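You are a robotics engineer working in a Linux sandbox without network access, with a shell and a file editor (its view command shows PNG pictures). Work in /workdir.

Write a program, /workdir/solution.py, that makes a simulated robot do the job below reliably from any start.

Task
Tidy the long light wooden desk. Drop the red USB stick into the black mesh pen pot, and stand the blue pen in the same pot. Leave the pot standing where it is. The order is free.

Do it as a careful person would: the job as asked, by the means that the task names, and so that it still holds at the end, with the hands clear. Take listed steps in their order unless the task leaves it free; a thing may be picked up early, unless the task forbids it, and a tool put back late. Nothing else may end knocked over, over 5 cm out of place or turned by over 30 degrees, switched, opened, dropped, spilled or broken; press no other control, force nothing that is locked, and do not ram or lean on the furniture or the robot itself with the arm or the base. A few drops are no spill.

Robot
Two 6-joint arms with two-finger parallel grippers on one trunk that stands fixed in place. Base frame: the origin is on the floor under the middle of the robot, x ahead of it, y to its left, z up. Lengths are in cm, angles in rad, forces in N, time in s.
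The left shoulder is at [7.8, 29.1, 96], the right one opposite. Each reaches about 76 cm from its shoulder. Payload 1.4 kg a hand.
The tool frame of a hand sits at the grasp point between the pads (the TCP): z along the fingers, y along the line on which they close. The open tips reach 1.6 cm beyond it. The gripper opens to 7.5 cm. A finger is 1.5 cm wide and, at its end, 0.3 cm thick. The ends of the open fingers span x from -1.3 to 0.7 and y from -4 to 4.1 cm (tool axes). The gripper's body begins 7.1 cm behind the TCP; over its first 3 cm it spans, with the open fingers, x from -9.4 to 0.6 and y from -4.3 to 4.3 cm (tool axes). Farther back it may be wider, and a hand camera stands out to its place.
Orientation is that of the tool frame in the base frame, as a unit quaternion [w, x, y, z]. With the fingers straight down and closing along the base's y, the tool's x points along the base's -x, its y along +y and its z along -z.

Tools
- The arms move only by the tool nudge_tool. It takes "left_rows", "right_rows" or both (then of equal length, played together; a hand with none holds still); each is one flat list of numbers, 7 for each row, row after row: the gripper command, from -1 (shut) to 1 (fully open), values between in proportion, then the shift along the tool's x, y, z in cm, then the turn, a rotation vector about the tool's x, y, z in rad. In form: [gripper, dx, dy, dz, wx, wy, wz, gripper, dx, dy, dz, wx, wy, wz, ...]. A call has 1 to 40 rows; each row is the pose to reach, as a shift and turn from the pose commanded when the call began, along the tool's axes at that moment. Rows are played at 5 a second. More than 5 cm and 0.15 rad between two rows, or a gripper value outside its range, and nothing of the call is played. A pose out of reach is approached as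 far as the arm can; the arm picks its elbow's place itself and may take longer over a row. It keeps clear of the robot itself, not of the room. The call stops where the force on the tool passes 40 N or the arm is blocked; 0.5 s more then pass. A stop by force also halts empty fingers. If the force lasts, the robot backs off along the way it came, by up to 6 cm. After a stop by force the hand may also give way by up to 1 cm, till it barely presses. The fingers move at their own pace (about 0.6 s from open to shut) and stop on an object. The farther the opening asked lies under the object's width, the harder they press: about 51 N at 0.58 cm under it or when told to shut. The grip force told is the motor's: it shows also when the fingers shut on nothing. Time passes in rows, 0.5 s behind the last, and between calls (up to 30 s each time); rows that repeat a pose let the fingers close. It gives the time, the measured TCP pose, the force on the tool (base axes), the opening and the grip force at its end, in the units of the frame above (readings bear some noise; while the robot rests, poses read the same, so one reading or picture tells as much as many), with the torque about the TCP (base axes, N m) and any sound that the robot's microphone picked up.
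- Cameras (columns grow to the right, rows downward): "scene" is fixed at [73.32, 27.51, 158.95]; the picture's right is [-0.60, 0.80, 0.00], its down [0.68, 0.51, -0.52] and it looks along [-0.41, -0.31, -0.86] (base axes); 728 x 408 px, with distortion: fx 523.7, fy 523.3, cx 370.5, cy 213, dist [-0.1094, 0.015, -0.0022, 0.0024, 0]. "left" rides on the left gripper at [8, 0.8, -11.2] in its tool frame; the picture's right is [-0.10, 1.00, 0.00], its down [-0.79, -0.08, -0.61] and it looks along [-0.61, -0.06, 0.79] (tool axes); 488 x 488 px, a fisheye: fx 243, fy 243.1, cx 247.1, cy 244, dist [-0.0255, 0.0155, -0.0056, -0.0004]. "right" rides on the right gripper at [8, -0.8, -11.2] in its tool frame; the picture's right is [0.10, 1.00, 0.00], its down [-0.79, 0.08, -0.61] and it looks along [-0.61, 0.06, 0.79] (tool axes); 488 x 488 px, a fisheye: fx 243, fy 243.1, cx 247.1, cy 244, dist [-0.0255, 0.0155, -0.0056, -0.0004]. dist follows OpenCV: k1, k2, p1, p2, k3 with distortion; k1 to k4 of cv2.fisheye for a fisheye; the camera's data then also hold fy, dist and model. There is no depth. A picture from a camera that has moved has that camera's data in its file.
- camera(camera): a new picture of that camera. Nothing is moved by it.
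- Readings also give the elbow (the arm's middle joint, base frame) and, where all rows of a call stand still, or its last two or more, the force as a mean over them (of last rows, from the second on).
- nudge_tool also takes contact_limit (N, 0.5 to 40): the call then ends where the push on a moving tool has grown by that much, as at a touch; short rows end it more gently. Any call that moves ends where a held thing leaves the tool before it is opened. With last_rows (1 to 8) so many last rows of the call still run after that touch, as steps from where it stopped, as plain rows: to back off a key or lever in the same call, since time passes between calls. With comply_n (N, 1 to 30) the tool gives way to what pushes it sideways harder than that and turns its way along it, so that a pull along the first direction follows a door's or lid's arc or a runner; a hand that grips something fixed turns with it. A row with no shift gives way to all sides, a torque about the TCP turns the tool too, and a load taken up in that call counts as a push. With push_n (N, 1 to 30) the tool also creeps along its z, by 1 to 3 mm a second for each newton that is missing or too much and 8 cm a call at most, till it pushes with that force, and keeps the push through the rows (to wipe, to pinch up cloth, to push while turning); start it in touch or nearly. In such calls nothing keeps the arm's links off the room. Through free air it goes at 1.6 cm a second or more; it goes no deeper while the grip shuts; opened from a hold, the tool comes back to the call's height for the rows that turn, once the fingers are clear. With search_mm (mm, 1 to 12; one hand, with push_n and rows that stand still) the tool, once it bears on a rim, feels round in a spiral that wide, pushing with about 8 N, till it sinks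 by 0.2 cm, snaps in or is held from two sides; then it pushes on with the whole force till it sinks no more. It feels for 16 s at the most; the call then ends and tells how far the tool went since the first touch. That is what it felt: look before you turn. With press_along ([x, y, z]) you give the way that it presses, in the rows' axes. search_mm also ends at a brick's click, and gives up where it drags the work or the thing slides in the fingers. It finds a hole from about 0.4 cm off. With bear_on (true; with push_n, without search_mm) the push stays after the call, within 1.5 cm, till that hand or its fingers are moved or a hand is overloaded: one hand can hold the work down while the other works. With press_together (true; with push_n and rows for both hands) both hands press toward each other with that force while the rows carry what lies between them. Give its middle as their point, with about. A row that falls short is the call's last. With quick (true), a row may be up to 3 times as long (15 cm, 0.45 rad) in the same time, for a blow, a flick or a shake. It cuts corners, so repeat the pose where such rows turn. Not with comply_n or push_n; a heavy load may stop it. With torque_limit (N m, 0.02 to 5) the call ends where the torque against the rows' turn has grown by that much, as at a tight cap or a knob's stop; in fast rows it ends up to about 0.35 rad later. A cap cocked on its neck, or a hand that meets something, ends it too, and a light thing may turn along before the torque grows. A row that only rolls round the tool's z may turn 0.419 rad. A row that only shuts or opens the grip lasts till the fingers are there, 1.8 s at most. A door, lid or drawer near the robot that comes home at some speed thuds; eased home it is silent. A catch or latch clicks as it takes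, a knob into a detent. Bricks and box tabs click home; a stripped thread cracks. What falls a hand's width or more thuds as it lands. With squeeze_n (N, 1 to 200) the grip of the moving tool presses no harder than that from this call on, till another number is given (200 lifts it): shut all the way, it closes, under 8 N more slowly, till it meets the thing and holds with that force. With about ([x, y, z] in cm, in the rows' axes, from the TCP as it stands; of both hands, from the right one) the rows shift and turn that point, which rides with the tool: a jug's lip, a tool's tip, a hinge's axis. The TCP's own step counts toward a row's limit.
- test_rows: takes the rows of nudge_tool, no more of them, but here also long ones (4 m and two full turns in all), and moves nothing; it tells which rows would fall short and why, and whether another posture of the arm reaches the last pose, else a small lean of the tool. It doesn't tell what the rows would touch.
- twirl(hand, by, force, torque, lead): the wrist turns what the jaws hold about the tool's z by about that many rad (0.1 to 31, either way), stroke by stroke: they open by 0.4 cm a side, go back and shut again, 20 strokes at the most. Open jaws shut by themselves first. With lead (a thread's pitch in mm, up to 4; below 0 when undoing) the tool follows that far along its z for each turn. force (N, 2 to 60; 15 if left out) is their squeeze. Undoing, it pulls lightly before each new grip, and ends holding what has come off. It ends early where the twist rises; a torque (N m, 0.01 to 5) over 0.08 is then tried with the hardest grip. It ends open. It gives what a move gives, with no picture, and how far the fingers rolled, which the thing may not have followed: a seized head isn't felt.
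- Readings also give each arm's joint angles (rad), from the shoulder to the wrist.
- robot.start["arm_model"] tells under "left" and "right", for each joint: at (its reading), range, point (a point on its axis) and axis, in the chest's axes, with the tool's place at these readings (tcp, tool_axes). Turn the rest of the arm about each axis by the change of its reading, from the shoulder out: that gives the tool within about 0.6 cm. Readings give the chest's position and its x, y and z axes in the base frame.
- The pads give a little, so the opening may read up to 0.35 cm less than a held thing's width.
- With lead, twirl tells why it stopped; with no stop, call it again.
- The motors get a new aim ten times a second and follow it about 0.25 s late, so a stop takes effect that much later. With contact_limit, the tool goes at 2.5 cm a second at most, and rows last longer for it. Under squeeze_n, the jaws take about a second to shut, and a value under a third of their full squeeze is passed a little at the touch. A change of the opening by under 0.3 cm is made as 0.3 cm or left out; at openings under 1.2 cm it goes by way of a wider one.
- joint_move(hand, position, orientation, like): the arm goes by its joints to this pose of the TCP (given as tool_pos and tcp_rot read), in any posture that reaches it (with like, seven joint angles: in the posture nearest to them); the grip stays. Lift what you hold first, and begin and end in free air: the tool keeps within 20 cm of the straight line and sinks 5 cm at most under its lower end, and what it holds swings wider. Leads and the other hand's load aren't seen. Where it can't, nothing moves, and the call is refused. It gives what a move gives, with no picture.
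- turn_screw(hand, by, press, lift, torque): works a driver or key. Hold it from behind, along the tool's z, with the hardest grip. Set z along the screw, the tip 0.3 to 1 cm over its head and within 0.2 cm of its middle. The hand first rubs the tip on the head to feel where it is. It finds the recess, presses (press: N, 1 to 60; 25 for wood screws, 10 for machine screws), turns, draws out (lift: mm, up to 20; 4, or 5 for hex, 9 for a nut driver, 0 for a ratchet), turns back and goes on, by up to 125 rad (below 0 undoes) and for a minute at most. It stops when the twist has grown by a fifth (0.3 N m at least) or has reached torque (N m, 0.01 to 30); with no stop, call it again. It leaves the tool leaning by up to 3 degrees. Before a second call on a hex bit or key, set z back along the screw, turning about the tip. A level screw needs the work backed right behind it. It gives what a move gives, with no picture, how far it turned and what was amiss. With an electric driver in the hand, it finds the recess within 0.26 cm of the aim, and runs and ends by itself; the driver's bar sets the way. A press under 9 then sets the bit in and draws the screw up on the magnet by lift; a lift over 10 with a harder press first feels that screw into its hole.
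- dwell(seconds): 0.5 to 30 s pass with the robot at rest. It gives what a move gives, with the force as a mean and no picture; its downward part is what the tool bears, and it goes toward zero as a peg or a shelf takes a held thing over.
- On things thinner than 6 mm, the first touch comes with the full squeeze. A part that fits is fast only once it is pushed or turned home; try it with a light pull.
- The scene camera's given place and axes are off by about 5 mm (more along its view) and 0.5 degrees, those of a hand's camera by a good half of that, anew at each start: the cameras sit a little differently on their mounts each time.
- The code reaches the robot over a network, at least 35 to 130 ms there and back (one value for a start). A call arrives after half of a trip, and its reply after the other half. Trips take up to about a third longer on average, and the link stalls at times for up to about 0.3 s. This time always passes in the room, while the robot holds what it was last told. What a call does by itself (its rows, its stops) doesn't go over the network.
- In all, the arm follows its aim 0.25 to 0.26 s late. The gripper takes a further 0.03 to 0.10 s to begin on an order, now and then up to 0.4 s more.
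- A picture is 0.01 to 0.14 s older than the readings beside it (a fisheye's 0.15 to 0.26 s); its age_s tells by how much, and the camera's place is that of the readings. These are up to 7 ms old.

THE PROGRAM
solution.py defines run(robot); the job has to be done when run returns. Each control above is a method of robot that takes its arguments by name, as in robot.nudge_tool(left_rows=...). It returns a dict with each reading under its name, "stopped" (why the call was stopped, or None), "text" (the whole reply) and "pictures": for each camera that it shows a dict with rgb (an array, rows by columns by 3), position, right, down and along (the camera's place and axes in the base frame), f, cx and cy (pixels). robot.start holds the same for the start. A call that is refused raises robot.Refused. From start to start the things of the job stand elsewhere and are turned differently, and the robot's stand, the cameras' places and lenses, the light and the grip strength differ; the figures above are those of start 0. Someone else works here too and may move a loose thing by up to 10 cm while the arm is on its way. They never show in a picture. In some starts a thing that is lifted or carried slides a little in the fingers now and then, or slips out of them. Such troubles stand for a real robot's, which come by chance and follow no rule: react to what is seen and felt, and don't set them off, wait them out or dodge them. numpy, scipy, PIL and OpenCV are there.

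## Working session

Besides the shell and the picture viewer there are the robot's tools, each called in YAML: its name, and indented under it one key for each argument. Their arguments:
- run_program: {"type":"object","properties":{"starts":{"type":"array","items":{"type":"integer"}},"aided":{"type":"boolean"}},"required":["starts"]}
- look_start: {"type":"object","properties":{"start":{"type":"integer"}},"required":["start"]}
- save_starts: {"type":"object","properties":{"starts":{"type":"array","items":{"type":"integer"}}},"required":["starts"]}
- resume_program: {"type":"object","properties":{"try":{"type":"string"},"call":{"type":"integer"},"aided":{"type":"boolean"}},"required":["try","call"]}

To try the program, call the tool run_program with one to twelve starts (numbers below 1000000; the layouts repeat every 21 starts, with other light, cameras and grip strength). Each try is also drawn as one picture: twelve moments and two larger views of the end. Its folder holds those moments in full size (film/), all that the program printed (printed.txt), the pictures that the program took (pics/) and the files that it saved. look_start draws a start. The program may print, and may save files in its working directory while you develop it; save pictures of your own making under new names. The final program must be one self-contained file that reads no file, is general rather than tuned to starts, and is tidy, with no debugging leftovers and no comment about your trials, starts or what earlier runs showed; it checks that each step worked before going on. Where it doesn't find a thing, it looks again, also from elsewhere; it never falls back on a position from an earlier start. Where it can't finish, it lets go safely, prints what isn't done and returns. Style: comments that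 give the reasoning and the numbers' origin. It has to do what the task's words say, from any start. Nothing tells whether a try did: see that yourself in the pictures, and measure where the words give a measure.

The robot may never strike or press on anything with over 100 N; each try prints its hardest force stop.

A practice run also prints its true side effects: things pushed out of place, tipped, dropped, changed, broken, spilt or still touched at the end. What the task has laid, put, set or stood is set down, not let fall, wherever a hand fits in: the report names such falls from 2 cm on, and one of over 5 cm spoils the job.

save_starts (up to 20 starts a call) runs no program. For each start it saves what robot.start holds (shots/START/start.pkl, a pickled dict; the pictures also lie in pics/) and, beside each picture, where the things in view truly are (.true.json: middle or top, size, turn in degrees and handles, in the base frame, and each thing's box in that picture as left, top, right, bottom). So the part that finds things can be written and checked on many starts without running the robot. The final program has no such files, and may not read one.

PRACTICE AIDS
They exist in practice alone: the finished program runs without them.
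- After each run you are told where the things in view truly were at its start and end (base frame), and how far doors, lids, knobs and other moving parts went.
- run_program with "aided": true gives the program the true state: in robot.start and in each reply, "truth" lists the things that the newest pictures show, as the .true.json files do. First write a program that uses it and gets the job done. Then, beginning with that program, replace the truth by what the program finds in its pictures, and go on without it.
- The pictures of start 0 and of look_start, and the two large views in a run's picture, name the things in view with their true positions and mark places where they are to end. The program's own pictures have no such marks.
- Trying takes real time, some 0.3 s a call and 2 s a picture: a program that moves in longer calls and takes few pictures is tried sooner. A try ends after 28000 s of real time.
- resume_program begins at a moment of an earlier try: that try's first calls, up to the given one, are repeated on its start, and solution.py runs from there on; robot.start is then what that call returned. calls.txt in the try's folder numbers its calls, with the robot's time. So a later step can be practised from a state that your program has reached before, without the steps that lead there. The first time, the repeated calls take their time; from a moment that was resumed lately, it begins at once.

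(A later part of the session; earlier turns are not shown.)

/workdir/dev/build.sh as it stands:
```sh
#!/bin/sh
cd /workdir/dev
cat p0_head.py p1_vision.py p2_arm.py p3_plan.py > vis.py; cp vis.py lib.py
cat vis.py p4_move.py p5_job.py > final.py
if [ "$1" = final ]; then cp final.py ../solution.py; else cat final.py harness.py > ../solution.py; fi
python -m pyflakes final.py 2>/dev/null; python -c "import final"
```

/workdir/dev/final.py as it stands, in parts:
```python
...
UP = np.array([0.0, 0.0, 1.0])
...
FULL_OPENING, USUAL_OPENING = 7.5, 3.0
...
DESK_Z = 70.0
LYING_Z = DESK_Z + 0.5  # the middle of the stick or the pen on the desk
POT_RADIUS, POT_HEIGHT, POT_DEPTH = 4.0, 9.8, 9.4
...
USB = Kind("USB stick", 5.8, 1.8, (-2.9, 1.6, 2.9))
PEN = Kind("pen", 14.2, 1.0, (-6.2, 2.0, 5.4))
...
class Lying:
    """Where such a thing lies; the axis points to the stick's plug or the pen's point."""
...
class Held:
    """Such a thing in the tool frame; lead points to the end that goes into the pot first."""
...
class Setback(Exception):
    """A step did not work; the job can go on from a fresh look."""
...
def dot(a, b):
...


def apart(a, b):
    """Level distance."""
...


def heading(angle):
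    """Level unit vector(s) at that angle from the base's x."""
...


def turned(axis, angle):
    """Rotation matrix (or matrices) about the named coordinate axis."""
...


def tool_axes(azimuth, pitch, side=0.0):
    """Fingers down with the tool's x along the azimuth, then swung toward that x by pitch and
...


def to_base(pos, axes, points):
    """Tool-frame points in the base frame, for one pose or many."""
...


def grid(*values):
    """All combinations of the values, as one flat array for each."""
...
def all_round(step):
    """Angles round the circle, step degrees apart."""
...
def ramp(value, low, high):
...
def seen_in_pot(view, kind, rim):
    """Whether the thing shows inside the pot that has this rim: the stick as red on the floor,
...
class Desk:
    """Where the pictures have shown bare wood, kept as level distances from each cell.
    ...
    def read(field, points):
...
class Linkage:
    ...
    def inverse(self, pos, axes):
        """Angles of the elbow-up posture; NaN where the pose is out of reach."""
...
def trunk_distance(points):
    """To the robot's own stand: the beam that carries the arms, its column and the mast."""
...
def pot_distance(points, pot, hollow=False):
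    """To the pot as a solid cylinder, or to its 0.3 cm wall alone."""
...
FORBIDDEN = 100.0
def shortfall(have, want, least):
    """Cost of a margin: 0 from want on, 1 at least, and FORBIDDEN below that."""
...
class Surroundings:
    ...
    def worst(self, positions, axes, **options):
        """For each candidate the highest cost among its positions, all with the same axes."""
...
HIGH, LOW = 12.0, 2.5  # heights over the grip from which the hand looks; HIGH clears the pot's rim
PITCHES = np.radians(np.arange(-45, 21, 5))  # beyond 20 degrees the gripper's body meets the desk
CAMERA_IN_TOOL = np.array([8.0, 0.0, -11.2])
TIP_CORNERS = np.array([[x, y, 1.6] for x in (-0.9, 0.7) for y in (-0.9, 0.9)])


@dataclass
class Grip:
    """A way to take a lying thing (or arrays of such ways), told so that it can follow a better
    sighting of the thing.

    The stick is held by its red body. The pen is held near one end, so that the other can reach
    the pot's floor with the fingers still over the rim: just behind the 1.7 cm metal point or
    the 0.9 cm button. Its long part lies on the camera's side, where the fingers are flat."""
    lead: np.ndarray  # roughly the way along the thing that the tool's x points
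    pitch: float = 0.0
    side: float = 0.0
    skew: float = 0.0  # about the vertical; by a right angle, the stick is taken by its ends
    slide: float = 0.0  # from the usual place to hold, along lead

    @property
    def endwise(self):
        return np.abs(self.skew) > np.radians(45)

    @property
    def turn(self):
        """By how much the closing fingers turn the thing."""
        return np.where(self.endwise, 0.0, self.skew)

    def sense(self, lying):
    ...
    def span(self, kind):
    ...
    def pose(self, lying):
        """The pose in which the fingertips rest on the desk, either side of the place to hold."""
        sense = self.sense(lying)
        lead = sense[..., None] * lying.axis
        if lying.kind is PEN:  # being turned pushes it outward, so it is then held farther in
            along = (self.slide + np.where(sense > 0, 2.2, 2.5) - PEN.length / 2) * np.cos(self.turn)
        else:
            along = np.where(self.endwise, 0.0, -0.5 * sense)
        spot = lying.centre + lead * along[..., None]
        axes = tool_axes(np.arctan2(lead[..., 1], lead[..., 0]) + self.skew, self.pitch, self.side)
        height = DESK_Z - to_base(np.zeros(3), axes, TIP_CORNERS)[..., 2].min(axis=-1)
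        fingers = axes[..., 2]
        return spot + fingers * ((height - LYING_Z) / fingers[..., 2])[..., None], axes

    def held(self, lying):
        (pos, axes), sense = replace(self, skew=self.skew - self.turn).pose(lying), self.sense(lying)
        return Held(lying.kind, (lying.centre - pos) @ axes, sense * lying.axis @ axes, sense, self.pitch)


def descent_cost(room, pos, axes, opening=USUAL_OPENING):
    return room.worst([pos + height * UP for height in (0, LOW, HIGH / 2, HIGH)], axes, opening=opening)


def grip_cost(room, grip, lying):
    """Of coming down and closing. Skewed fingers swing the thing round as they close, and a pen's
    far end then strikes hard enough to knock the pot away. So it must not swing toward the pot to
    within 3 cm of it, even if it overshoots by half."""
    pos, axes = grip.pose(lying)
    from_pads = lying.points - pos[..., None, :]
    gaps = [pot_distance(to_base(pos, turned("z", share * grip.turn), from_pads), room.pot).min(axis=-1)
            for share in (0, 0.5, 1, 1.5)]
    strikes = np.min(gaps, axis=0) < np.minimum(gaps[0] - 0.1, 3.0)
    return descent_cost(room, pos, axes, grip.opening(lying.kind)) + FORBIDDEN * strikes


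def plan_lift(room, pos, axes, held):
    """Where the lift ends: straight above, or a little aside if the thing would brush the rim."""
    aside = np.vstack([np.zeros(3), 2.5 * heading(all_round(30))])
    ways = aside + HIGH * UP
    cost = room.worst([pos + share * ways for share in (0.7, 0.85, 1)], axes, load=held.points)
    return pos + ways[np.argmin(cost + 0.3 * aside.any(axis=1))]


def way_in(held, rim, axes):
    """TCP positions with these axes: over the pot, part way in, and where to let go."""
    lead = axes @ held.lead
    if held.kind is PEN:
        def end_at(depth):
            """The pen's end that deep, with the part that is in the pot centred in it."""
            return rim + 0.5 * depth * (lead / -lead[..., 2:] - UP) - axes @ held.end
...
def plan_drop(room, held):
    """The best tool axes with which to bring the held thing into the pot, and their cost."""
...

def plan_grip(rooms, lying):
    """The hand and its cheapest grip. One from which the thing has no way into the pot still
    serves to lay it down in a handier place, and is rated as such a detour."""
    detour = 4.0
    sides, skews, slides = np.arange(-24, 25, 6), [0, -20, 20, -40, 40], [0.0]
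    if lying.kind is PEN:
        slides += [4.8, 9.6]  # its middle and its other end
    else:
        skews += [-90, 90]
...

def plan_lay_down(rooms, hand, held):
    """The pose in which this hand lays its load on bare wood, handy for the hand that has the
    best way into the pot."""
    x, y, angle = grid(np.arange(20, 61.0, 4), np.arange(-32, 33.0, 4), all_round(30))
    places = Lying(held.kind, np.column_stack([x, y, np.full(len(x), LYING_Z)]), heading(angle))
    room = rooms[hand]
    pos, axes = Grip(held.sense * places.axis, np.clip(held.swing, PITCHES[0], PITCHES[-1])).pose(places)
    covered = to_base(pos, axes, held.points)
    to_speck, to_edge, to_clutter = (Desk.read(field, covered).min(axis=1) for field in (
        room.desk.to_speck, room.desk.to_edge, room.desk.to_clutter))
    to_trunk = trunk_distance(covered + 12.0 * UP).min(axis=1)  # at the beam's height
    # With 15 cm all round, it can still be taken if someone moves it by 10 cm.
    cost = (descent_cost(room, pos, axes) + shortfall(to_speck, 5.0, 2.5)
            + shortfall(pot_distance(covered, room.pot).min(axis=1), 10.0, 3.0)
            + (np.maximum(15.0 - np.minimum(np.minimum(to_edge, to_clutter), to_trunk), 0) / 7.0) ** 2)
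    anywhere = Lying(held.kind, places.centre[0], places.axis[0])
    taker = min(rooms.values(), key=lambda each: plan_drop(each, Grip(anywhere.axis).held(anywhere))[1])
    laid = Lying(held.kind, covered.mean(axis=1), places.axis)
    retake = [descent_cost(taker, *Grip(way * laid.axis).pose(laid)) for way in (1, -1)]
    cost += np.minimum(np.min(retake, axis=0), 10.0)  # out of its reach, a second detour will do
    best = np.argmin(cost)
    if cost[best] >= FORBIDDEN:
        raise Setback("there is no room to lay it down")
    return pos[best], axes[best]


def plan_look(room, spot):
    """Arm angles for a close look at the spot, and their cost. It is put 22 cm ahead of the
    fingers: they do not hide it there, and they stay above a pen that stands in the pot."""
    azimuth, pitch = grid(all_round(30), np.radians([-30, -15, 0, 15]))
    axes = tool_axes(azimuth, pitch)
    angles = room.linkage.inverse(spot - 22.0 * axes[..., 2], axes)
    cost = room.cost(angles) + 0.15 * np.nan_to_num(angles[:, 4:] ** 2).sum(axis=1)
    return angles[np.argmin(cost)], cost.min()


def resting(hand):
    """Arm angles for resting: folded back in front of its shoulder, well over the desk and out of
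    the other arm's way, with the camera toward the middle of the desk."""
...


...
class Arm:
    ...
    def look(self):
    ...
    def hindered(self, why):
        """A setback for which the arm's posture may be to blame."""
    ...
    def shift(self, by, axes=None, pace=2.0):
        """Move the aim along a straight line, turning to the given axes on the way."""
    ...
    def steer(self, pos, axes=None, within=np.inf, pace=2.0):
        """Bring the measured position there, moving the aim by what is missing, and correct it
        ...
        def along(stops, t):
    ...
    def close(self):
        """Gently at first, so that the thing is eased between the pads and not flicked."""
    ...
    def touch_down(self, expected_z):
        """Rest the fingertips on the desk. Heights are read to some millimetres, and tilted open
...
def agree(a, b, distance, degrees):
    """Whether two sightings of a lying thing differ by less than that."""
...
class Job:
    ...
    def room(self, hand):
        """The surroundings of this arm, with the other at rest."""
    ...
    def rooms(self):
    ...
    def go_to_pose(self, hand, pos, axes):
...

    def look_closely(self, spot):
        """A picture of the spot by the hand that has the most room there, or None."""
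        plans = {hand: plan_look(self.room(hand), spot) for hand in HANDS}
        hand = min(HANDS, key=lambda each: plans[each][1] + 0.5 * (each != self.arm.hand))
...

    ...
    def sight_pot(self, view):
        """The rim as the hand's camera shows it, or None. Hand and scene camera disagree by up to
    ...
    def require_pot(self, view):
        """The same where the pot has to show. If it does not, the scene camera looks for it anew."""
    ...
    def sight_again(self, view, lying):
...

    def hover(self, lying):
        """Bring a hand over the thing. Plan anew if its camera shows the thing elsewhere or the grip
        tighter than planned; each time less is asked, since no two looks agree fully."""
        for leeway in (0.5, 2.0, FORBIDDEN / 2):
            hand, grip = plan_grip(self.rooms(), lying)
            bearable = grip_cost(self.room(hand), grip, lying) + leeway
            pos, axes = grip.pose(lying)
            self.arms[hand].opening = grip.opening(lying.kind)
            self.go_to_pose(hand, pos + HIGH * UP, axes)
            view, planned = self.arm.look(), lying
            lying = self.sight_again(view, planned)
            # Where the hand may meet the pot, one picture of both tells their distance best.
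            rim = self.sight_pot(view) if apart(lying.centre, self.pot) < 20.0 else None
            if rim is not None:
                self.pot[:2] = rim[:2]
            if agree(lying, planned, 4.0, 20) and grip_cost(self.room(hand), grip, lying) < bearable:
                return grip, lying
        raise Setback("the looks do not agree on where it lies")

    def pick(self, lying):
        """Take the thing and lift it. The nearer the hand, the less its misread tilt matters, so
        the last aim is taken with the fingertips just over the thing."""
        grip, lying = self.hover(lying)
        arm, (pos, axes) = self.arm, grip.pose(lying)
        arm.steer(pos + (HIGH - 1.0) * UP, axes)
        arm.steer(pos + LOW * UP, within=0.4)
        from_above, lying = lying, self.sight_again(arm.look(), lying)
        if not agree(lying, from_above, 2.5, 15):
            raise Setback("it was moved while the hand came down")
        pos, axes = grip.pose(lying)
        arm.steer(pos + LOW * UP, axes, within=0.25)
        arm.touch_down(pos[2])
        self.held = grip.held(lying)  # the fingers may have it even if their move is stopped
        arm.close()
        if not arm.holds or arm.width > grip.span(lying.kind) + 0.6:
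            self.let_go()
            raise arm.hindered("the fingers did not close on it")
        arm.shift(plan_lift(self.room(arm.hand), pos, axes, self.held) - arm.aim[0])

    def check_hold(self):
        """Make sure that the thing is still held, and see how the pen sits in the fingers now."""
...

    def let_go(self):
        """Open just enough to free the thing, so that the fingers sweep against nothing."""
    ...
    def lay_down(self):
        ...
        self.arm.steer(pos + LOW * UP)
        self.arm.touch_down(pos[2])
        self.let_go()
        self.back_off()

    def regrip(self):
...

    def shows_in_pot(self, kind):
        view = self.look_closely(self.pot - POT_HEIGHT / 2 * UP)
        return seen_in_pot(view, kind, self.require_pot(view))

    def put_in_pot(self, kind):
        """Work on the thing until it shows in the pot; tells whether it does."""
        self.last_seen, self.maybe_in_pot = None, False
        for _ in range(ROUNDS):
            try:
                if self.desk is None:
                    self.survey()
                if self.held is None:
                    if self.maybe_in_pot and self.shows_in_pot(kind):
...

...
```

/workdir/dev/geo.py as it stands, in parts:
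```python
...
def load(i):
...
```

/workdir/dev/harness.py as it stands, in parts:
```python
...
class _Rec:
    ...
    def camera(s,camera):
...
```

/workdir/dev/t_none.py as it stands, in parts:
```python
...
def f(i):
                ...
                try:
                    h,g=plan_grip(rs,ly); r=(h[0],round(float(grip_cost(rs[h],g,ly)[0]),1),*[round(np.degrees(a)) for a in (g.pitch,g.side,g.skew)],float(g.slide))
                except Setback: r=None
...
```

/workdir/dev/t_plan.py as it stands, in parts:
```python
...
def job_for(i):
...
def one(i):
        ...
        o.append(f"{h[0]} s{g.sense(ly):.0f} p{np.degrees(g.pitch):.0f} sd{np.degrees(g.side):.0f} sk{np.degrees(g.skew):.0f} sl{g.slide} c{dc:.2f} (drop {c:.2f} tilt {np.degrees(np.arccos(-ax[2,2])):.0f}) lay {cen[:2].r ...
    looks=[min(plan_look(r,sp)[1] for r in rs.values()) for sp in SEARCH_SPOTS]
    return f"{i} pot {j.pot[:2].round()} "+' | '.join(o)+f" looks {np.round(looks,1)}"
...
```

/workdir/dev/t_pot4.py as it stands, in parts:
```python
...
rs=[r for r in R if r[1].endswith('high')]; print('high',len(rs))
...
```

```bash
cd /workdir/dev; mkdir -p old/v5; cp p*.py final.py old/v5/
python - <<'EOF'
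import re
p=open('p3_plan.py').read()

p=p.replace('''TIP_CORNERS = np.array([[x, y, 1.6] for x in (-0.9, 0.7) for y in (-0.9, 0.9)])

''','''TIP_CORNERS = np.array([[x, y, 1.6] for x in (-0.9, 0.7) for y in (-0.9, 0.9)])


def tips_on_desk(spot, axes):
    """The TCP position at which fingers that point at the spot rest on the desk."""
    height = DESK_Z - to_base(np.zeros(3), axes, TIP_CORNERS)[..., 2].min(axis=-1)
    fingers = axes[..., 2]
    return spot + fingers * ((height - LYING_Z) / fingers[..., 2])[..., None]


def descent_cost(room, pos, axes, opening=USUAL_OPENING):
    return room.worst([pos + height * UP for height in (0, LOW, HIGH / 2, HIGH)], axes, opening=opening)


def lying_cost(room, points):
    """Of leaving a thing at these points of the desk: it is to be on bare wood and off the pot. With
    15 cm all round, it can still be taken if someone moves it by 10 cm."""
    to_speck, to_edge, to_clutter = (Desk.read(field, points).min(axis=-1) for field in (
        room.desk.to_speck, room.desk.to_edge, room.desk.to_clutter))
    to_trunk = trunk_distance(points + 12.0 * UP).min(axis=-1)  # at the beam's height
    return (shortfall(to_speck, 5.0, 2.5)
            + shortfall(pot_distance(points, room.pot).min(axis=-1), 10.0, 3.0)
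            + (np.maximum(15.0 - np.min([to_edge, to_clutter, to_trunk], axis=0), 0) / 7.0) ** 2)

''')

old=p[p.index("        spot = lying.centre + lead * along[..., None]\n"):p.index("def plan_lift(")]
new='''        axes = tool_axes(np.arctan2(lead[..., 1], lead[..., 0]) + self.skew, self.pitch, self.side)
        return tips_on_desk(lying.centre + lead * along[..., None], axes), axes

    def held(self, lying):
        (pos, axes), sense = replace(self, skew=self.skew - self.turn).pose(lying), self.sense(lying)
        return Held(lying.kind, (lying.centre - pos) @ axes, sense * lying.axis @ axes, sense, self.pitch)

    def cost(self, room, lying):
        """Of coming down and closing. Skewed fingers swing the thing round as they close, and a pen's
        far end then strikes hard enough to knock the pot away. So it must not swing toward the pot to
        within 3 cm of it, even if it overshoots by half."""
        pos, axes = self.pose(lying)
        swung = [to_base(pos, turned("z", share * self.turn), lying.points - pos[..., None, :])
                 for share in (0, 0.5, 1, 1.5)]
        gaps = pot_distance(np.array(swung), room.pot).min(axis=-1)
        strikes = gaps.min(axis=0) < np.minimum(gaps[0] - 0.1, 3.0)
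        return descent_cost(room, pos, axes, self.opening(lying.kind)) + FORBIDDEN * strikes


@dataclass
class Push:
    """A way (or arrays of ways) to shift a thing that no open hand gets at: the shut fingertips come
    down 2 cm short of its side or end, and sweep it along by some 5 cm."""
    way: np.ndarray  # level, along the thing or across it
    axes: np.ndarray
    STROKE = 7.0

    @staticmethod
    def opening(kind):
        return 0.0

    def pose(self, lying):
        size = np.where(abs(dot(self.way, lying.axis)) > 0.7, lying.kind.length, lying.kind.width)
        return tips_on_desk(lying.centre - self.way * (size[..., None] / 2 + 2.0), self.axes), self.axes

    def cost(self, room, lying):
        """Of the hand's way and of the thing's new place; on its way it must not brush the pot."""
        pos, axes = self.pose(lying)
        shares = np.linspace(0, 1, 4)
        hand = [descent_cost(room, pos + share * self.STROKE * self.way, axes, 0.0) for share in shares]
        swept = np.array([lying.points + share * 5.0 * self.way[..., None, :] for share in shares])
        gaps = pot_distance(swept, room.pot).min(axis=-1)
        brushes = gaps.min(axis=0) < np.minimum(gaps[0] - 0.1, 2.0)
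        return np.max(hand, axis=0) + lying_cost(room, swept[-1]) + FORBIDDEN * brushes


'''
p=p.replace(old,new)

old=p[p.index("def plan_grip("):p.index("def plan_lay_down(")]
new='''def best_grips(room, lying):
    """One hand's cheapest grip for each pitch and slide, with its cost. One from which the thing has
    no way into the pot still serves to lay it down in a handier place, and is rated as such a detour."""
    detour = 4.0
    skews, slides = [0, -20, 20, -40, 40], [0.0]
    if lying.kind is PEN:
        slides += [4.8, 9.6]  # its middle and its other end
    else:
        skews += [-90, 90]
    # Upright fingers get the most pad on a thing 1 cm high; tilted sideways by 18 degrees, the upper
    # one barely reaches past its middle. For the pen a little pitch is worth its price: the hand lies
    # that much less flat at the pot.
    sense, *ways = grid([1, -1], PITCHES, np.radians(np.arange(-18, 19, 6)), np.radians(skews), slides)
    every = Grip(np.outer(sense, lying.axis), *ways)
    liked = np.radians(10 if lying.kind is PEN else 0)
    cost = (every.cost(room, lying) + ((every.pitch - liked) / np.radians(30)) ** 2
            + np.interp(abs(every.side), np.radians([0, 6, 12, 18]), [0, 0.2, 0.8, 3.5])
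            + np.interp(abs(every.skew), np.radians([0, 20, 40, 90]), [0, 1.8, 5.0, 3.0])
            + FORBIDDEN * (every.endwise & (every.side != 0)))
    for pitch, slide in product(PITCHES, slides):  # the way in depends on these alone
        i = np.argmin(np.where((every.pitch == pitch) & (every.slide == slide), cost, np.inf))
        if cost[i] < FORBIDDEN:
            grip = Grip(every.lead[i], *(way[i] for way in ways))
            onward = detour if slide else min(plan_drop(room, grip.held(lying))[1], detour)
            yield cost[i] + onward, grip


def best_push(room, lying):
    """One hand's cheapest push, with its cost. The thing has to lie before or beside the fingers,
    where the hand's camera sees it."""
    quarter, azimuth, pitch, side = grid(all_round(90), all_round(20), PITCHES[::3],
                                         np.radians([-30, -15, 0, 15, 30]))
    every = Push(turned("z", quarter) @ lying.axis, tool_axes(azimuth, pitch, side))
    hidden = dot(every.way, heading(azimuth)) < -0.3
    cost = every.cost(room, lying) + pitch ** 2 + side ** 2 + FORBIDDEN * hidden
    i = np.argmin(cost)
    return cost[i], Push(every.way[i], every.axes[i])


def plan_approach(rooms, lying):
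    """The hand and its grip, or its push if every grip is as poor as one that is tilted, skewed and
    tight at once."""
    poor = 8.0
    choices = [(cost, hand, grip) for hand in rooms for cost, grip in best_grips(rooms[hand], lying)]
    if not any(cost < poor for cost, _, _ in choices):
        pushes = {hand: best_push(room, lying) for hand, room in rooms.items()}
        choices += [(poor + cost, hand, push) for hand, (cost, push) in pushes.items()]
    cost, hand, approach = min(choices, key=lambda choice: choice[0])
    if cost >= FORBIDDEN:
        raise Setback("no hand has room to take it")
    return hand, approach


'''
p=p.replace(old,new)

old=p[p.index("    to_speck, to_edge, to_clutter = (Desk.read(field, covered)"):p.index("    anywhere = Lying(")]
p=p.replace(old,"    cost = descent_cost(room, pos, axes) + lying_cost(room, covered)\n")

old=p[p.index("def plan_look("):p.index("def resting(")]
new='''def plan_look(room, spot, earlier):
    """Arm angles for a close look at the spot, and their cost. It is put 22 cm ahead of the
    fingers: they do not hide it there, and they stay above a pen that stands in the pot. The camera
    keeps 15 cm from its earlier places if it can, which changes the line of sight by 25 degrees."""
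    azimuth, pitch = grid(all_round(30), np.radians([-30, -15, 0, 15]))
    axes = tool_axes(azimuth, pitch)
    pos = spot - 22.0 * axes[..., 2]
    angles = room.linkage.inverse(pos, axes)
    cost = room.cost(angles) + 0.15 * np.nan_to_num(angles[:, 4:] ** 2).sum(axis=1)
    for place in earlier:
        cost += 3.0 * ramp(-np.linalg.norm(pos + axes @ CAMERA_IN_TOOL - place, axis=1), -15.0, 0)
    return angles[np.argmin(cost)], cost.min()


'''
p=p.replace(old,new)
open('p3_plan.py','w').write(p)

p=open('p5_job.py').read()
p=p.replace('''    def look_closely(self, spot):''','''    def look_closely(self, spot, earlier=()):''').replace("plan_look(self.room(hand), spot) for","plan_look(self.room(hand), spot, earlier) for")
old=p[p.index("    def hover("):p.index("    def check_hold(")]
new='''    def hover(self, lying):
        """Bring a hand over the thing. Plan anew if its camera shows the thing elsewhere or the room
        tighter than planned; each time less is asked, since no two looks agree fully."""
        for leeway in (0.5, 2.0, FORBIDDEN / 2):
            hand, approach = plan_approach(self.rooms(), lying)
            bearable = approach.cost(self.room(hand), lying) + leeway
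            pos, axes = approach.pose(lying)
            self.arms[hand].opening = approach.opening(lying.kind)
            self.go_to_pose(hand, pos + HIGH * UP, axes)
            view, planned = self.arm.look(), lying
            lying = self.sight_again(view, planned)
            # Where the hand may meet the pot, one picture of both tells their distance best.
            rim = self.sight_pot(view) if apart(lying.centre, self.pot) < 20.0 else None
            if rim is not None:
                self.pot[:2] = rim[:2]
            if agree(lying, planned, 4.0, 20) and approach.cost(self.room(hand), lying) < bearable:
                return approach, lying
        raise Setback("the looks do not agree on where it lies")

    def descend(self, approach, lying):
        """Rest the fingertips on the desk at the thing, and tell where that lies. The nearer the hand,
        the less its misread tilt matters, so the last aim is taken from just over the thing."""
        arm, (pos, axes) = self.arm, approach.pose(lying)
        arm.steer(pos + (HIGH - 1.0) * UP, axes)
        arm.steer(pos + LOW * UP, within=0.4)
        from_above, lying = lying, self.sight_again(arm.look(), lying)
        self.maybe_in_pot = False
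        if not agree(lying, from_above, 2.5, 15):
            raise Setback("it was moved while the hand came down")
        pos, axes = approach.pose(lying)
        arm.steer(pos + LOW * UP, axes, within=0.25)
        arm.touch_down(pos[2])
        return lying

    def pick(self, lying):
        """Take the thing and lift it."""
        approach, lying = self.hover(lying)
        lying, arm = self.descend(approach, lying), self.arm
        if isinstance(approach, Push):
            arm.shift(Push.STROKE * approach.way, pace=0.7)
            raise Setback("it was pushed to where a hand has more room")
        self.held = approach.held(lying)  # the fingers may have it even if their move is stopped
        arm.close()
        if not arm.holds or arm.width > approach.span(lying.kind) + 0.6:
            self.let_go()
            raise arm.hindered("the fingers did not close on it")
        arm.shift(plan_lift(self.room(arm.hand), *approach.pose(lying), self.held) - arm.aim[0])

'''
p=p.replace(old,new)
p=p.replace('''        self.arm.touch_down(pos[2])
        self.let_go()
''','''        self.arm.touch_down(pos[2])
        self.arm.shift(0.6 * UP)  # this only eases the push, or the hand would jump down as it opens
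        self.let_go()
''')
old=p[p.index("    def shows_in_pot("):p.index("    def put_in_pot(")]
new='''    def shows_in_pot(self, kind):
        """Looks from up to three sides: a leaning pen may point straight at the camera."""
        places = []
        for _ in range(3):
            view = self.look_closely(self.pot - POT_HEIGHT / 2 * UP, places)
            rim = self.require_pot(view)
            if seen_in_pot(view, kind, rim):
                return True
            places.append(view.position)
        return False

'''
p=p.replace(old,new)
open('p5_job.py','w').write(p)
EOF
./build.sh
sed -i 's/plan_grip(/plan_approach(/g; s/grip_cost(rs\[h\],g,ly)/g.cost(rs[h],ly)/; s/plan_look(r,sp)/plan_look(r,sp,())/' t_plan.py t_none.py
cat > t_push.py <<'EOF'
from t_plan import *
from multiprocessing import Pool
R=pickle.load(open('none.pkl','rb'))
cases=[r for r in R if r[6] is None or abs(r[6][3])>=18 or abs(r[6][4])==40]+[(12,'USB stick','411',[9.0,-1.8],-4,2.1,None)]
def f(i):
    j,T=job_for(i); rs=j.rooms(); out=[]
    for r in cases:
        if r[0]!=i: continue
        k=USB if r[1]==USB.name else PEN
        ly=Lying(k,np.array([*(j.pot[:2]+r[3]),70.5]),heading(np.radians(r[4]))); t=time.time()
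        try:
            h,g=plan_approach(rs,ly)
            if isinstance(g,Push): s=f"PUSH {h[0]} c{g.cost(rs[h],ly)[0]:.1f} way {g.way[:2].round(1)} z {g.axes[:,2].round(2)} x {g.axes[:,0].round(1)}"
            else: s=f"grip {h[0]} c{g.cost(rs[h],ly)[0]:.1f} {np.degrees([g.pitch,g.side,g.skew]).round()} {g.slide}"
        except Setback: s='NONE'
        out.append(f"{r} pot {j.pot[:2].round()} -> {s} ({time.time()-t:.0f}s)")
    return out
if __name__=='__main__':
    print('\n'.join(sum(Pool().map(f,range(21)),[])))
EOF
OMP_NUM_THREADS=1 timeout 570 python t_push.py > push_a.txt; cat push_a.txt
```

```text
(0, 'USB stick', 'by pot', [6.4, -5.1], 82, 3.1, None) pot [55.  8.] -> PUSH r c3.7 way [0.1 1. ] z [ 0.43  0.34 -0.84] x [-0.3  0.9  0.2] (1s)
(0, 'USB stick', 'by pot', [9.8, -4.3], 41, 5.8, ('r', 8.1, -45, -24, -20, 0.0)) pot [55.  8.] -> grip r c5.3 [-45.  -6.   0.] 0.0 (0s)
(0, 'pen', 'by pot', [8.3, -1.7], -157, 0.8, None) pot [55.  8.] -> NONE (1s)
(0, 'pen', 'by pot', [11.8, 3.3], -63, 8.0, ('l', 5.8, 0, 18, -20, 0.0)) pot [55.  8.] -> grip l c4.1 [  0.  18. -20.] 0.0 (0s)
(0, 'pen', 'by pot', [4.0, -4.5], 21, 1.6, ('r', 1.0, -40, -18, 0, 9.6)) pot [55.  8.] -> grip r c1.0 [-40. -18.   0.] 9.6 (1s)
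(1, 'USB stick', 'by pot', [-4.3, -5.2], -69, 1.8, ('r', 1.0, -35, 24, 0, 0.0)) pot [ 38. -10.] -> grip r c1.8 [-45.  18.   0.] 0.0 (0s)
(3, 'USB stick', 'by pot', [4.3, -5.1], 46, 2.7, ('r', 1.1, -35, -18, 0, 0.0)) pot [39. -7.] -> grip r c1.1 [-40. -18.   0.] 0.0 (0s)
(3, 'pen', 'moved', [-23.4, 14.5], -8, 17.2, ('l', 0.9, 20, -18, 40, 0.0)) pot [39. -7.] -> grip r c1.6 [-45. -12. -20.] 9.6 (3s)
(3, 'pen', 'moved', [-17.8, 5.9], -8, 7.8, ('l', 0.1, 20, 6, 40, 0.0)) pot [39. -7.] -> grip r c0.1 [20.  0. 40.] 0.0 (1s)
(3, 'pen', 'moved', [-22.3, 9.8], -8, 13.6, ('r', 0.5, 20, 18, -20, 0.0)) pot [39. -7.] -> grip r c0.7 [ 20.  18. -20.] 0.0 (1s)
(3, 'pen', 'moved', [-19.8, 6.3], -8, 9.8, ('r', 0.1, 20, -6, 40, 0.0)) pot [39. -7.] -> grip r c0.5 [20. -6. 40.] 0.0 (1s)
(3, 'pen', 'moved', [-23.5, 11.2], -8, 15.4, ('r', 1.0, 20, 24, -20, 0.0)) pot [39. -7.] -> NONE (3s)
(3, 'pen', 'moved', [-23.1, 14.4], -8, 16.9, ('l', 0.7, 20, -18, 40, 0.0)) pot [39. -7.] -> grip r c2.0 [-45.  -6. -20.] 9.6 (3s)
(3, 'pen', 'moved', [-22.8, 15.0], -8, 17.1, ('l', 0.8, 20, 18, -20, 0.0)) pot [39. -7.] -> grip r c0.9 [-40. -12. -20.] 9.6 (3s)
(3, 'pen', 'moved', [-22.6, 20.1], -8, 20.6, ('l', 0.7, 20, 18, -20, 0.0)) pot [39. -7.] -> grip l c0.9 [ 20.  18. -20.] 0.0 (1s)
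(4, 'USB stick', 'by pot', [1.1, 6.3], -13, 2.4, None) pot [61. -3.] -> NONE (0s)
(4, 'USB stick', 'by pot', [8.7, -2.3], -34, 2.3, None) pot [61. -3.] -> NONE (0s)
(4, 'USB stick', 'by pot', [8.1, 3.9], -107, 3.4, None) pot [61. -3.] -> NONE (0s)
(4, 'pen', 'by pot', [2.0, -12.3], 137, 4.1, ('r', 1.3, 15, 18, 0, 0.0)) pot [61. -3.] -> grip r c1.3 [15. 18.  0.] 0.0 (0s)
(5, 'pen', 'moved', [-21.6, 29.9], 118, 25.9, None) pot [ 38. -11.] -> NONE (2s)
(5, 'pen', 'moved', [-21.1, 14.0], 118, 15.4, ('r', 0.9, -45, -24, 0, 9.6)) pot [ 38. -11.] -> NONE (3s)
(5, 'pen', 'moved', [-22.0, 29.4], 118, 25.8, None) pot [ 38. -11.] -> NONE (2s)
(8, 'USB stick', 'moved', [7.1, -4.3], -24, 1.4, ('r', 1.3, -5, -24, 0, 0.0)) pot [52. -4.] -> grip r c0.8 [ 10. -18. -40.] 0.0 (1s)
(8, 'USB stick', 'by pot', [11.3, 3.8], -15, 5.7, ('l', 4.0, -40, 18, 0, 0.0)) pot [52. -4.] -> grip l c5.0 [-40.  18.   0.] 0.0 (0s)
(8, 'USB stick', 'by pot', [10.7, -0.6], 43, 5.0, ('r', 3.6, -40, -18, 0, 0.0)) pot [52. -4.] -> grip r c4.6 [-40. -18.   0.] 0.0 (0s)
(8, 'USB stick', 'by pot', [5.7, -4.5], -143, 3.0, ('r', 1.8, -30, -18, 0, 0.0)) pot [52. -4.] -> grip r c1.8 [-35. -18.   0.] 0.0 (0s)
(8, 'USB stick', 'by pot', [2.5, 5.7], 123, 1.2, None) pot [52. -4.] -> NONE (1s)
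(8, 'pen', 'by pot', [11.4, -1.2], 120, 5.3, ('r', 2.8, 20, -18, -40, 0.0)) pot [52. -4.] -> grip r c3.6 [ 20. -18. -40.] 0.0 (0s)
(8, 'pen', 'by pot', [-4.6, 12.2], 120, 2.1, ('r', 0.1, -5, 18, 0, 0.0)) pot [52. -4.] -> grip r c0.9 [ 0. 12. 20.] 0.0 (1s)
(9, 'USB stick', 'moved', [15.3, -10.3], -94, 13.2, ('r', 0.2, 10, -18, 0, 0.0)) pot [50. -9.] -> grip r c0.2 [ 10. -18.   0.] 0.0 (0s)
(9, 'USB stick', 'by pot', [9.6, 4.9], 3, 4.2, ('l', 1.5, -35, 18, -20, 0.0)) pot [50. -9.] -> grip l c1.5 [-35.  18. -20.] 0.0 (1s)
(9, 'USB stick', 'by pot', [7.5, 2.7], 45, 1.5, ('l', 1.0, 15, 24, 20, 0.0)) pot [50. -9.] -> NONE (1s)
(9, 'pen', 'by pot', [-2.2, -7.9], -166, 3.1, ('l', 0.5, 10, -18, 0, 0.0)) pot [50. -9.] -> grip l c0.5 [ 15. -18.   0.] 0.0 (0s)
(10, 'USB stick', 'moved', [4.7, -7.9], -39, 2.6, ('r', 0.9, -15, -24, 0, 0.0)) pot [57.  4.] -> grip r c2.9 [ 15. -18. -40.] 0.0 (1s)
(10, 'USB stick', 'moved', [4.7, -9.1], -39, 3.7, ('r', 1.1, -20, -18, 0, 0.0)) pot [57.  4.] -> grip r c2.2 [-20. -18.   0.] 0.0 (0s)
(10, 'USB stick', 'by pot', [4.6, 6.2], 165, 3.2, ('l', 4.4, -45, 18, 0, 0.0)) pot [57.  4.] -> grip l c6.6 [-45.  18.   0.] 0.0 (1s)
(10, 'USB stick', 'by pot', [4.8, -5.3], 25, 2.8, ('r', 2.0, -40, -24, 0, 0.0)) pot [57.  4.] -> NONE (1s)
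(10, 'USB stick', 'by pot', [8.6, -7.7], 153, 4.8, ('r', 4.5, -40, -18, 20, 0.0)) pot [57.  4.] -> grip r c6.3 [-40. -18.  20.] 0.0 (0s)
(10, 'pen', 'by pot', [5.2, -7.3], 28, 4.9, ('l', 1.1, 20, -18, 0, 0.0)) pot [57.  4.] -> grip r c0.5 [-30.  -6.   0.] 9.6 (0s)
(11, 'USB stick', 'moved', [21.3, -14.7], -50, 19.2, ('r', 7.7, 20, 18, 0, 0.0)) pot [45. -1.] -> grip r c6.3 [15. 18.  0.] 0.0 (0s)
(11, 'USB stick', 'moved', [19.5, -6.3], -50, 14.1, ('r', 5.5, -45, -18, 0, 0.0)) pot [45. -1.] -> grip r c4.5 [-45. -18.   0.] 0.0 (1s)
(11, 'USB stick', 'moved', [21.2, -4.6], -50, 15.5, ('l', 6.7, -45, -18, 0, 0.0)) pot [45. -1.] -> grip l c6.1 [-45. -18.   0.] 0.0 (0s)
(11, 'USB stick', 'by pot', [6.6, 1.4], 72, 1.9, None) pot [45. -1.] -> PUSH r c4.3 way [0.3 1. ] z [ 0.11  0.54 -0.84] x [-0.8  0.5  0.2] (1s)
(11, 'USB stick', 'by pot', [5.7, 0.6], 106, 1.7, None) pot [45. -1.] -> NONE (1s)
(12, 'USB stick', 'moved', [10.0, -4.0], -5, 4.1, ('r', 1.3, -30, -18, 20, 0.0)) pot [53. -1.] -> grip r c1.4 [-30. -18.  20.] 0.0 (0s)
(12, 'pen', 'moved', [14.7, 18.1], 116, 17.4, ('l', 1.3, 15, 18, -20, 0.0)) pot [53. -1.] -> grip l c0.2 [ 15.  18. -20.] 0.0 (0s)
(12, 'pen', 'moved', [15.3, 16.5], 116, 17.1, ('l', 1.9, 15, 18, -20, 0.0)) pot [53. -1.] -> grip l c0.5 [ 15.  18. -20.] 0.0 (0s)
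(12, 'pen', 'by pot', [3.6, 3.6], -27, 0.9, ('l', 1.7, -45, 24, 0, 9.6)) pot [53. -1.] -> NONE (1s)
(12, 'pen', 'by pot', [8.1, 2.1], 145, 2.4, ('l', 1.8, -45, 18, -20, 4.8)) pot [53. -1.] -> PUSH l c2.5 way [ 0.8 -0.6] z [ 0.2  -0.3  -0.93] x [-0.2 -0.9  0.2] (1s)
(12, 'pen', 'by pot', [7.6, 2.8], 67, 1.8, ('l', 0.1, 15, 18, 20, 0.0)) pot [53. -1.] -> grip l c0.1 [15. 18. 20.] 0.0 (0s)
(12, 'USB stick', '411', [9.0, -1.8], -4, 2.1, None) pot [53. -1.] -> NONE (0s)
(13, 'pen', 'moved', [-22.0, -0.2], 46, 13.8, ('r', 1.9, 20, -24, 0, 0.0)) pot [38.  5.] -> NONE (3s)
(13, 'pen', 'moved', [-21.8, 1.3], 46, 14.1, ('r', 1.3, 15, -24, 0, 0.0)) pot [38.  5.] -> grip l c2.2 [-45.  12.   0.] 9.6 (3s)
(13, 'pen', 'moved', [-21.4, -1.1], 46, 13.0, ('r', 1.9, 20, -18, 0, 0.0)) pot [38.  5.] -> grip r c1.9 [ 20. -18.   0.] 0.0 (1s)
(14, 'USB stick', 'by pot', [-9.1, 2.7], -153, 3.6, None) pot [32. -3.] -> NONE (2s)
(14, 'USB stick', 'by pot', [-7.5, 0.1], 142, 1.5, None) pot [32. -3.] -> NONE (2s)
(15, 'USB stick', 'by pot', [6.4, 1.6], 124, 2.2, None) pot [41. -6.] -> NONE (1s)
(15, 'pen', 'moved', [-24.9, 22.8], -41, 22.6, ('l', 0.5, 20, 18, 0, 0.0)) pot [41. -6.] -> grip l c0.5 [20. 18.  0.] 0.0 (1s)
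(16, 'USB stick', 'by pot', [-9.0, -5.2], 28, 3.5, ('l', 0.8, 5, 12, 40, 0.0)) pot [35.  6.] -> grip l c0.7 [ 5. 12. 40.] 0.0 (1s)
(16, 'pen', 'moved', [-17.4, 14.3], -64, 12.4, ('l', 0.9, 5, 18, 0, 0.0)) pot [35.  6.] -> grip l c0.8 [ 5. 18.  0.] 0.0 (1s)
(18, 'USB stick', 'by pot', [-9.6, 7.2], -45, 5.2, ('r', 1.5, -10, -12, -40, 0.0)) pot [ 32. -14.] -> grip r c1.4 [-10. -12. -40.] 0.0 (1s)
(18, 'pen', 'moved', [-7.2, 5.4], 15, 3.1, ('l', 0.9, 20, 18, 0, 0.0)) pot [ 32. -14.] -> grip l c0.9 [20. 18.  0.] 0.0 (1s)
(18, 'pen', 'by pot', [-8.6, 2.7], -151, 2.5, ('l', 1.2, 20, 24, 0, 0.0)) pot [ 32. -14.] -> grip l c2.8 [-45. -12.  20.] 4.8 (3s)
(18, 'pen', 'by pot', [-5.1, 1.7], 48, 0.9, None) pot [ 32. -14.] -> NONE (3s)
(18, 'pen', 'by pot', [-7.0, -1.3], -39, 1.4, None) pot [ 32. -14.] -> NONE (2s)
(19, 'USB stick', 'moved', [21.1, -3.8], 108, 16.2, ('r', 0.3, 20, 18, 20, 0.0)) pot [ 45. -10.] -> grip r c0.3 [20. 18. 20.] 0.0 (0s)
(19, 'USB stick', 'moved', [19.8, -2.9], 108, 14.9, ('r', 0.1, 15, 18, 20, 0.0)) pot [ 45. -10.] -> grip r c0.1 [15. 18. 20.] 0.0 (0s)
(19, 'USB stick', 'moved', [20.4, -1.1], 108, 15.6, ('r', 0.7, 20, 18, 20, 0.0)) pot [ 45. -10.] -> grip r c0.8 [20. 18. 20.] 0.0 (0s)
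(19, 'USB stick', 'by pot', [8.8, 2.1], -175, 2.2, ('r', 1.0, 0, -12, -40, 0.0)) pot [ 45. -10.] -> grip r c1.1 [  0. -12. -40.] 0.0 (0s)
(19, 'USB stick', 'by pot', [5.3, 2.2], -61, 1.7, None) pot [ 45. -10.] -> NONE (1s)
(19, 'pen', 'by pot', [8.9, 5.3], -8, 2.5, ('r', 1.1, -10, -18, -20, 0.0)) pot [ 45. -10.] -> grip r c1.0 [-10. -18. -20.] 0.0 (0s)
(20, 'USB stick', 'moved', [19.1, -26.1], -67, 25.5, ('r', 0.2, 15, 18, 0, 0.0)) pot [47.  4.] -> grip r c0.1 [10. 18.  0.] 0.0 (0s)
(20, 'USB stick', 'by pot', [5.7, -0.5], 105, 1.4, None) pot [47.  4.] -> NONE (1s)
(20, 'USB stick', 'by pot', [-3.3, 6.1], -152, 3.0, ('l', 1.0, 20, 18, 0, 0.0)) pot [47.  4.] -> grip l c1.0 [20. 18.  0.] 0.0 (0s)
(20, 'USB stick', 'by pot', [5.1, -2.3], 72, 1.5, None) pot [47.  4.] -> NONE (1s)
(20, 'USB stick', 'by pot', [4.1, 6.0], 168, 2.7, ('l', 1.0, -5, 18, 0, 0.0)) pot [47.  4.] -> grip l c0.9 [-5. 18.  0.] 0.0 (0s)
(20, 'pen', 'by pot', [12.3, 1.9], -156, 1.9, ('l', 0.5, 10, 18, 20, 9.6)) pot [47.  4.] -> grip l c0.7 [ 5. 18. 20.] 9.6 (1s)
(20, 'pen', 'by pot', [12.2, 1.9], 56, 5.1, ('l', 0.3, 0, 18, 20, 0.0)) pot [47.  4.] -> grip l c0.4 [ 0. 18. 20.] 0.0 (0s)
```

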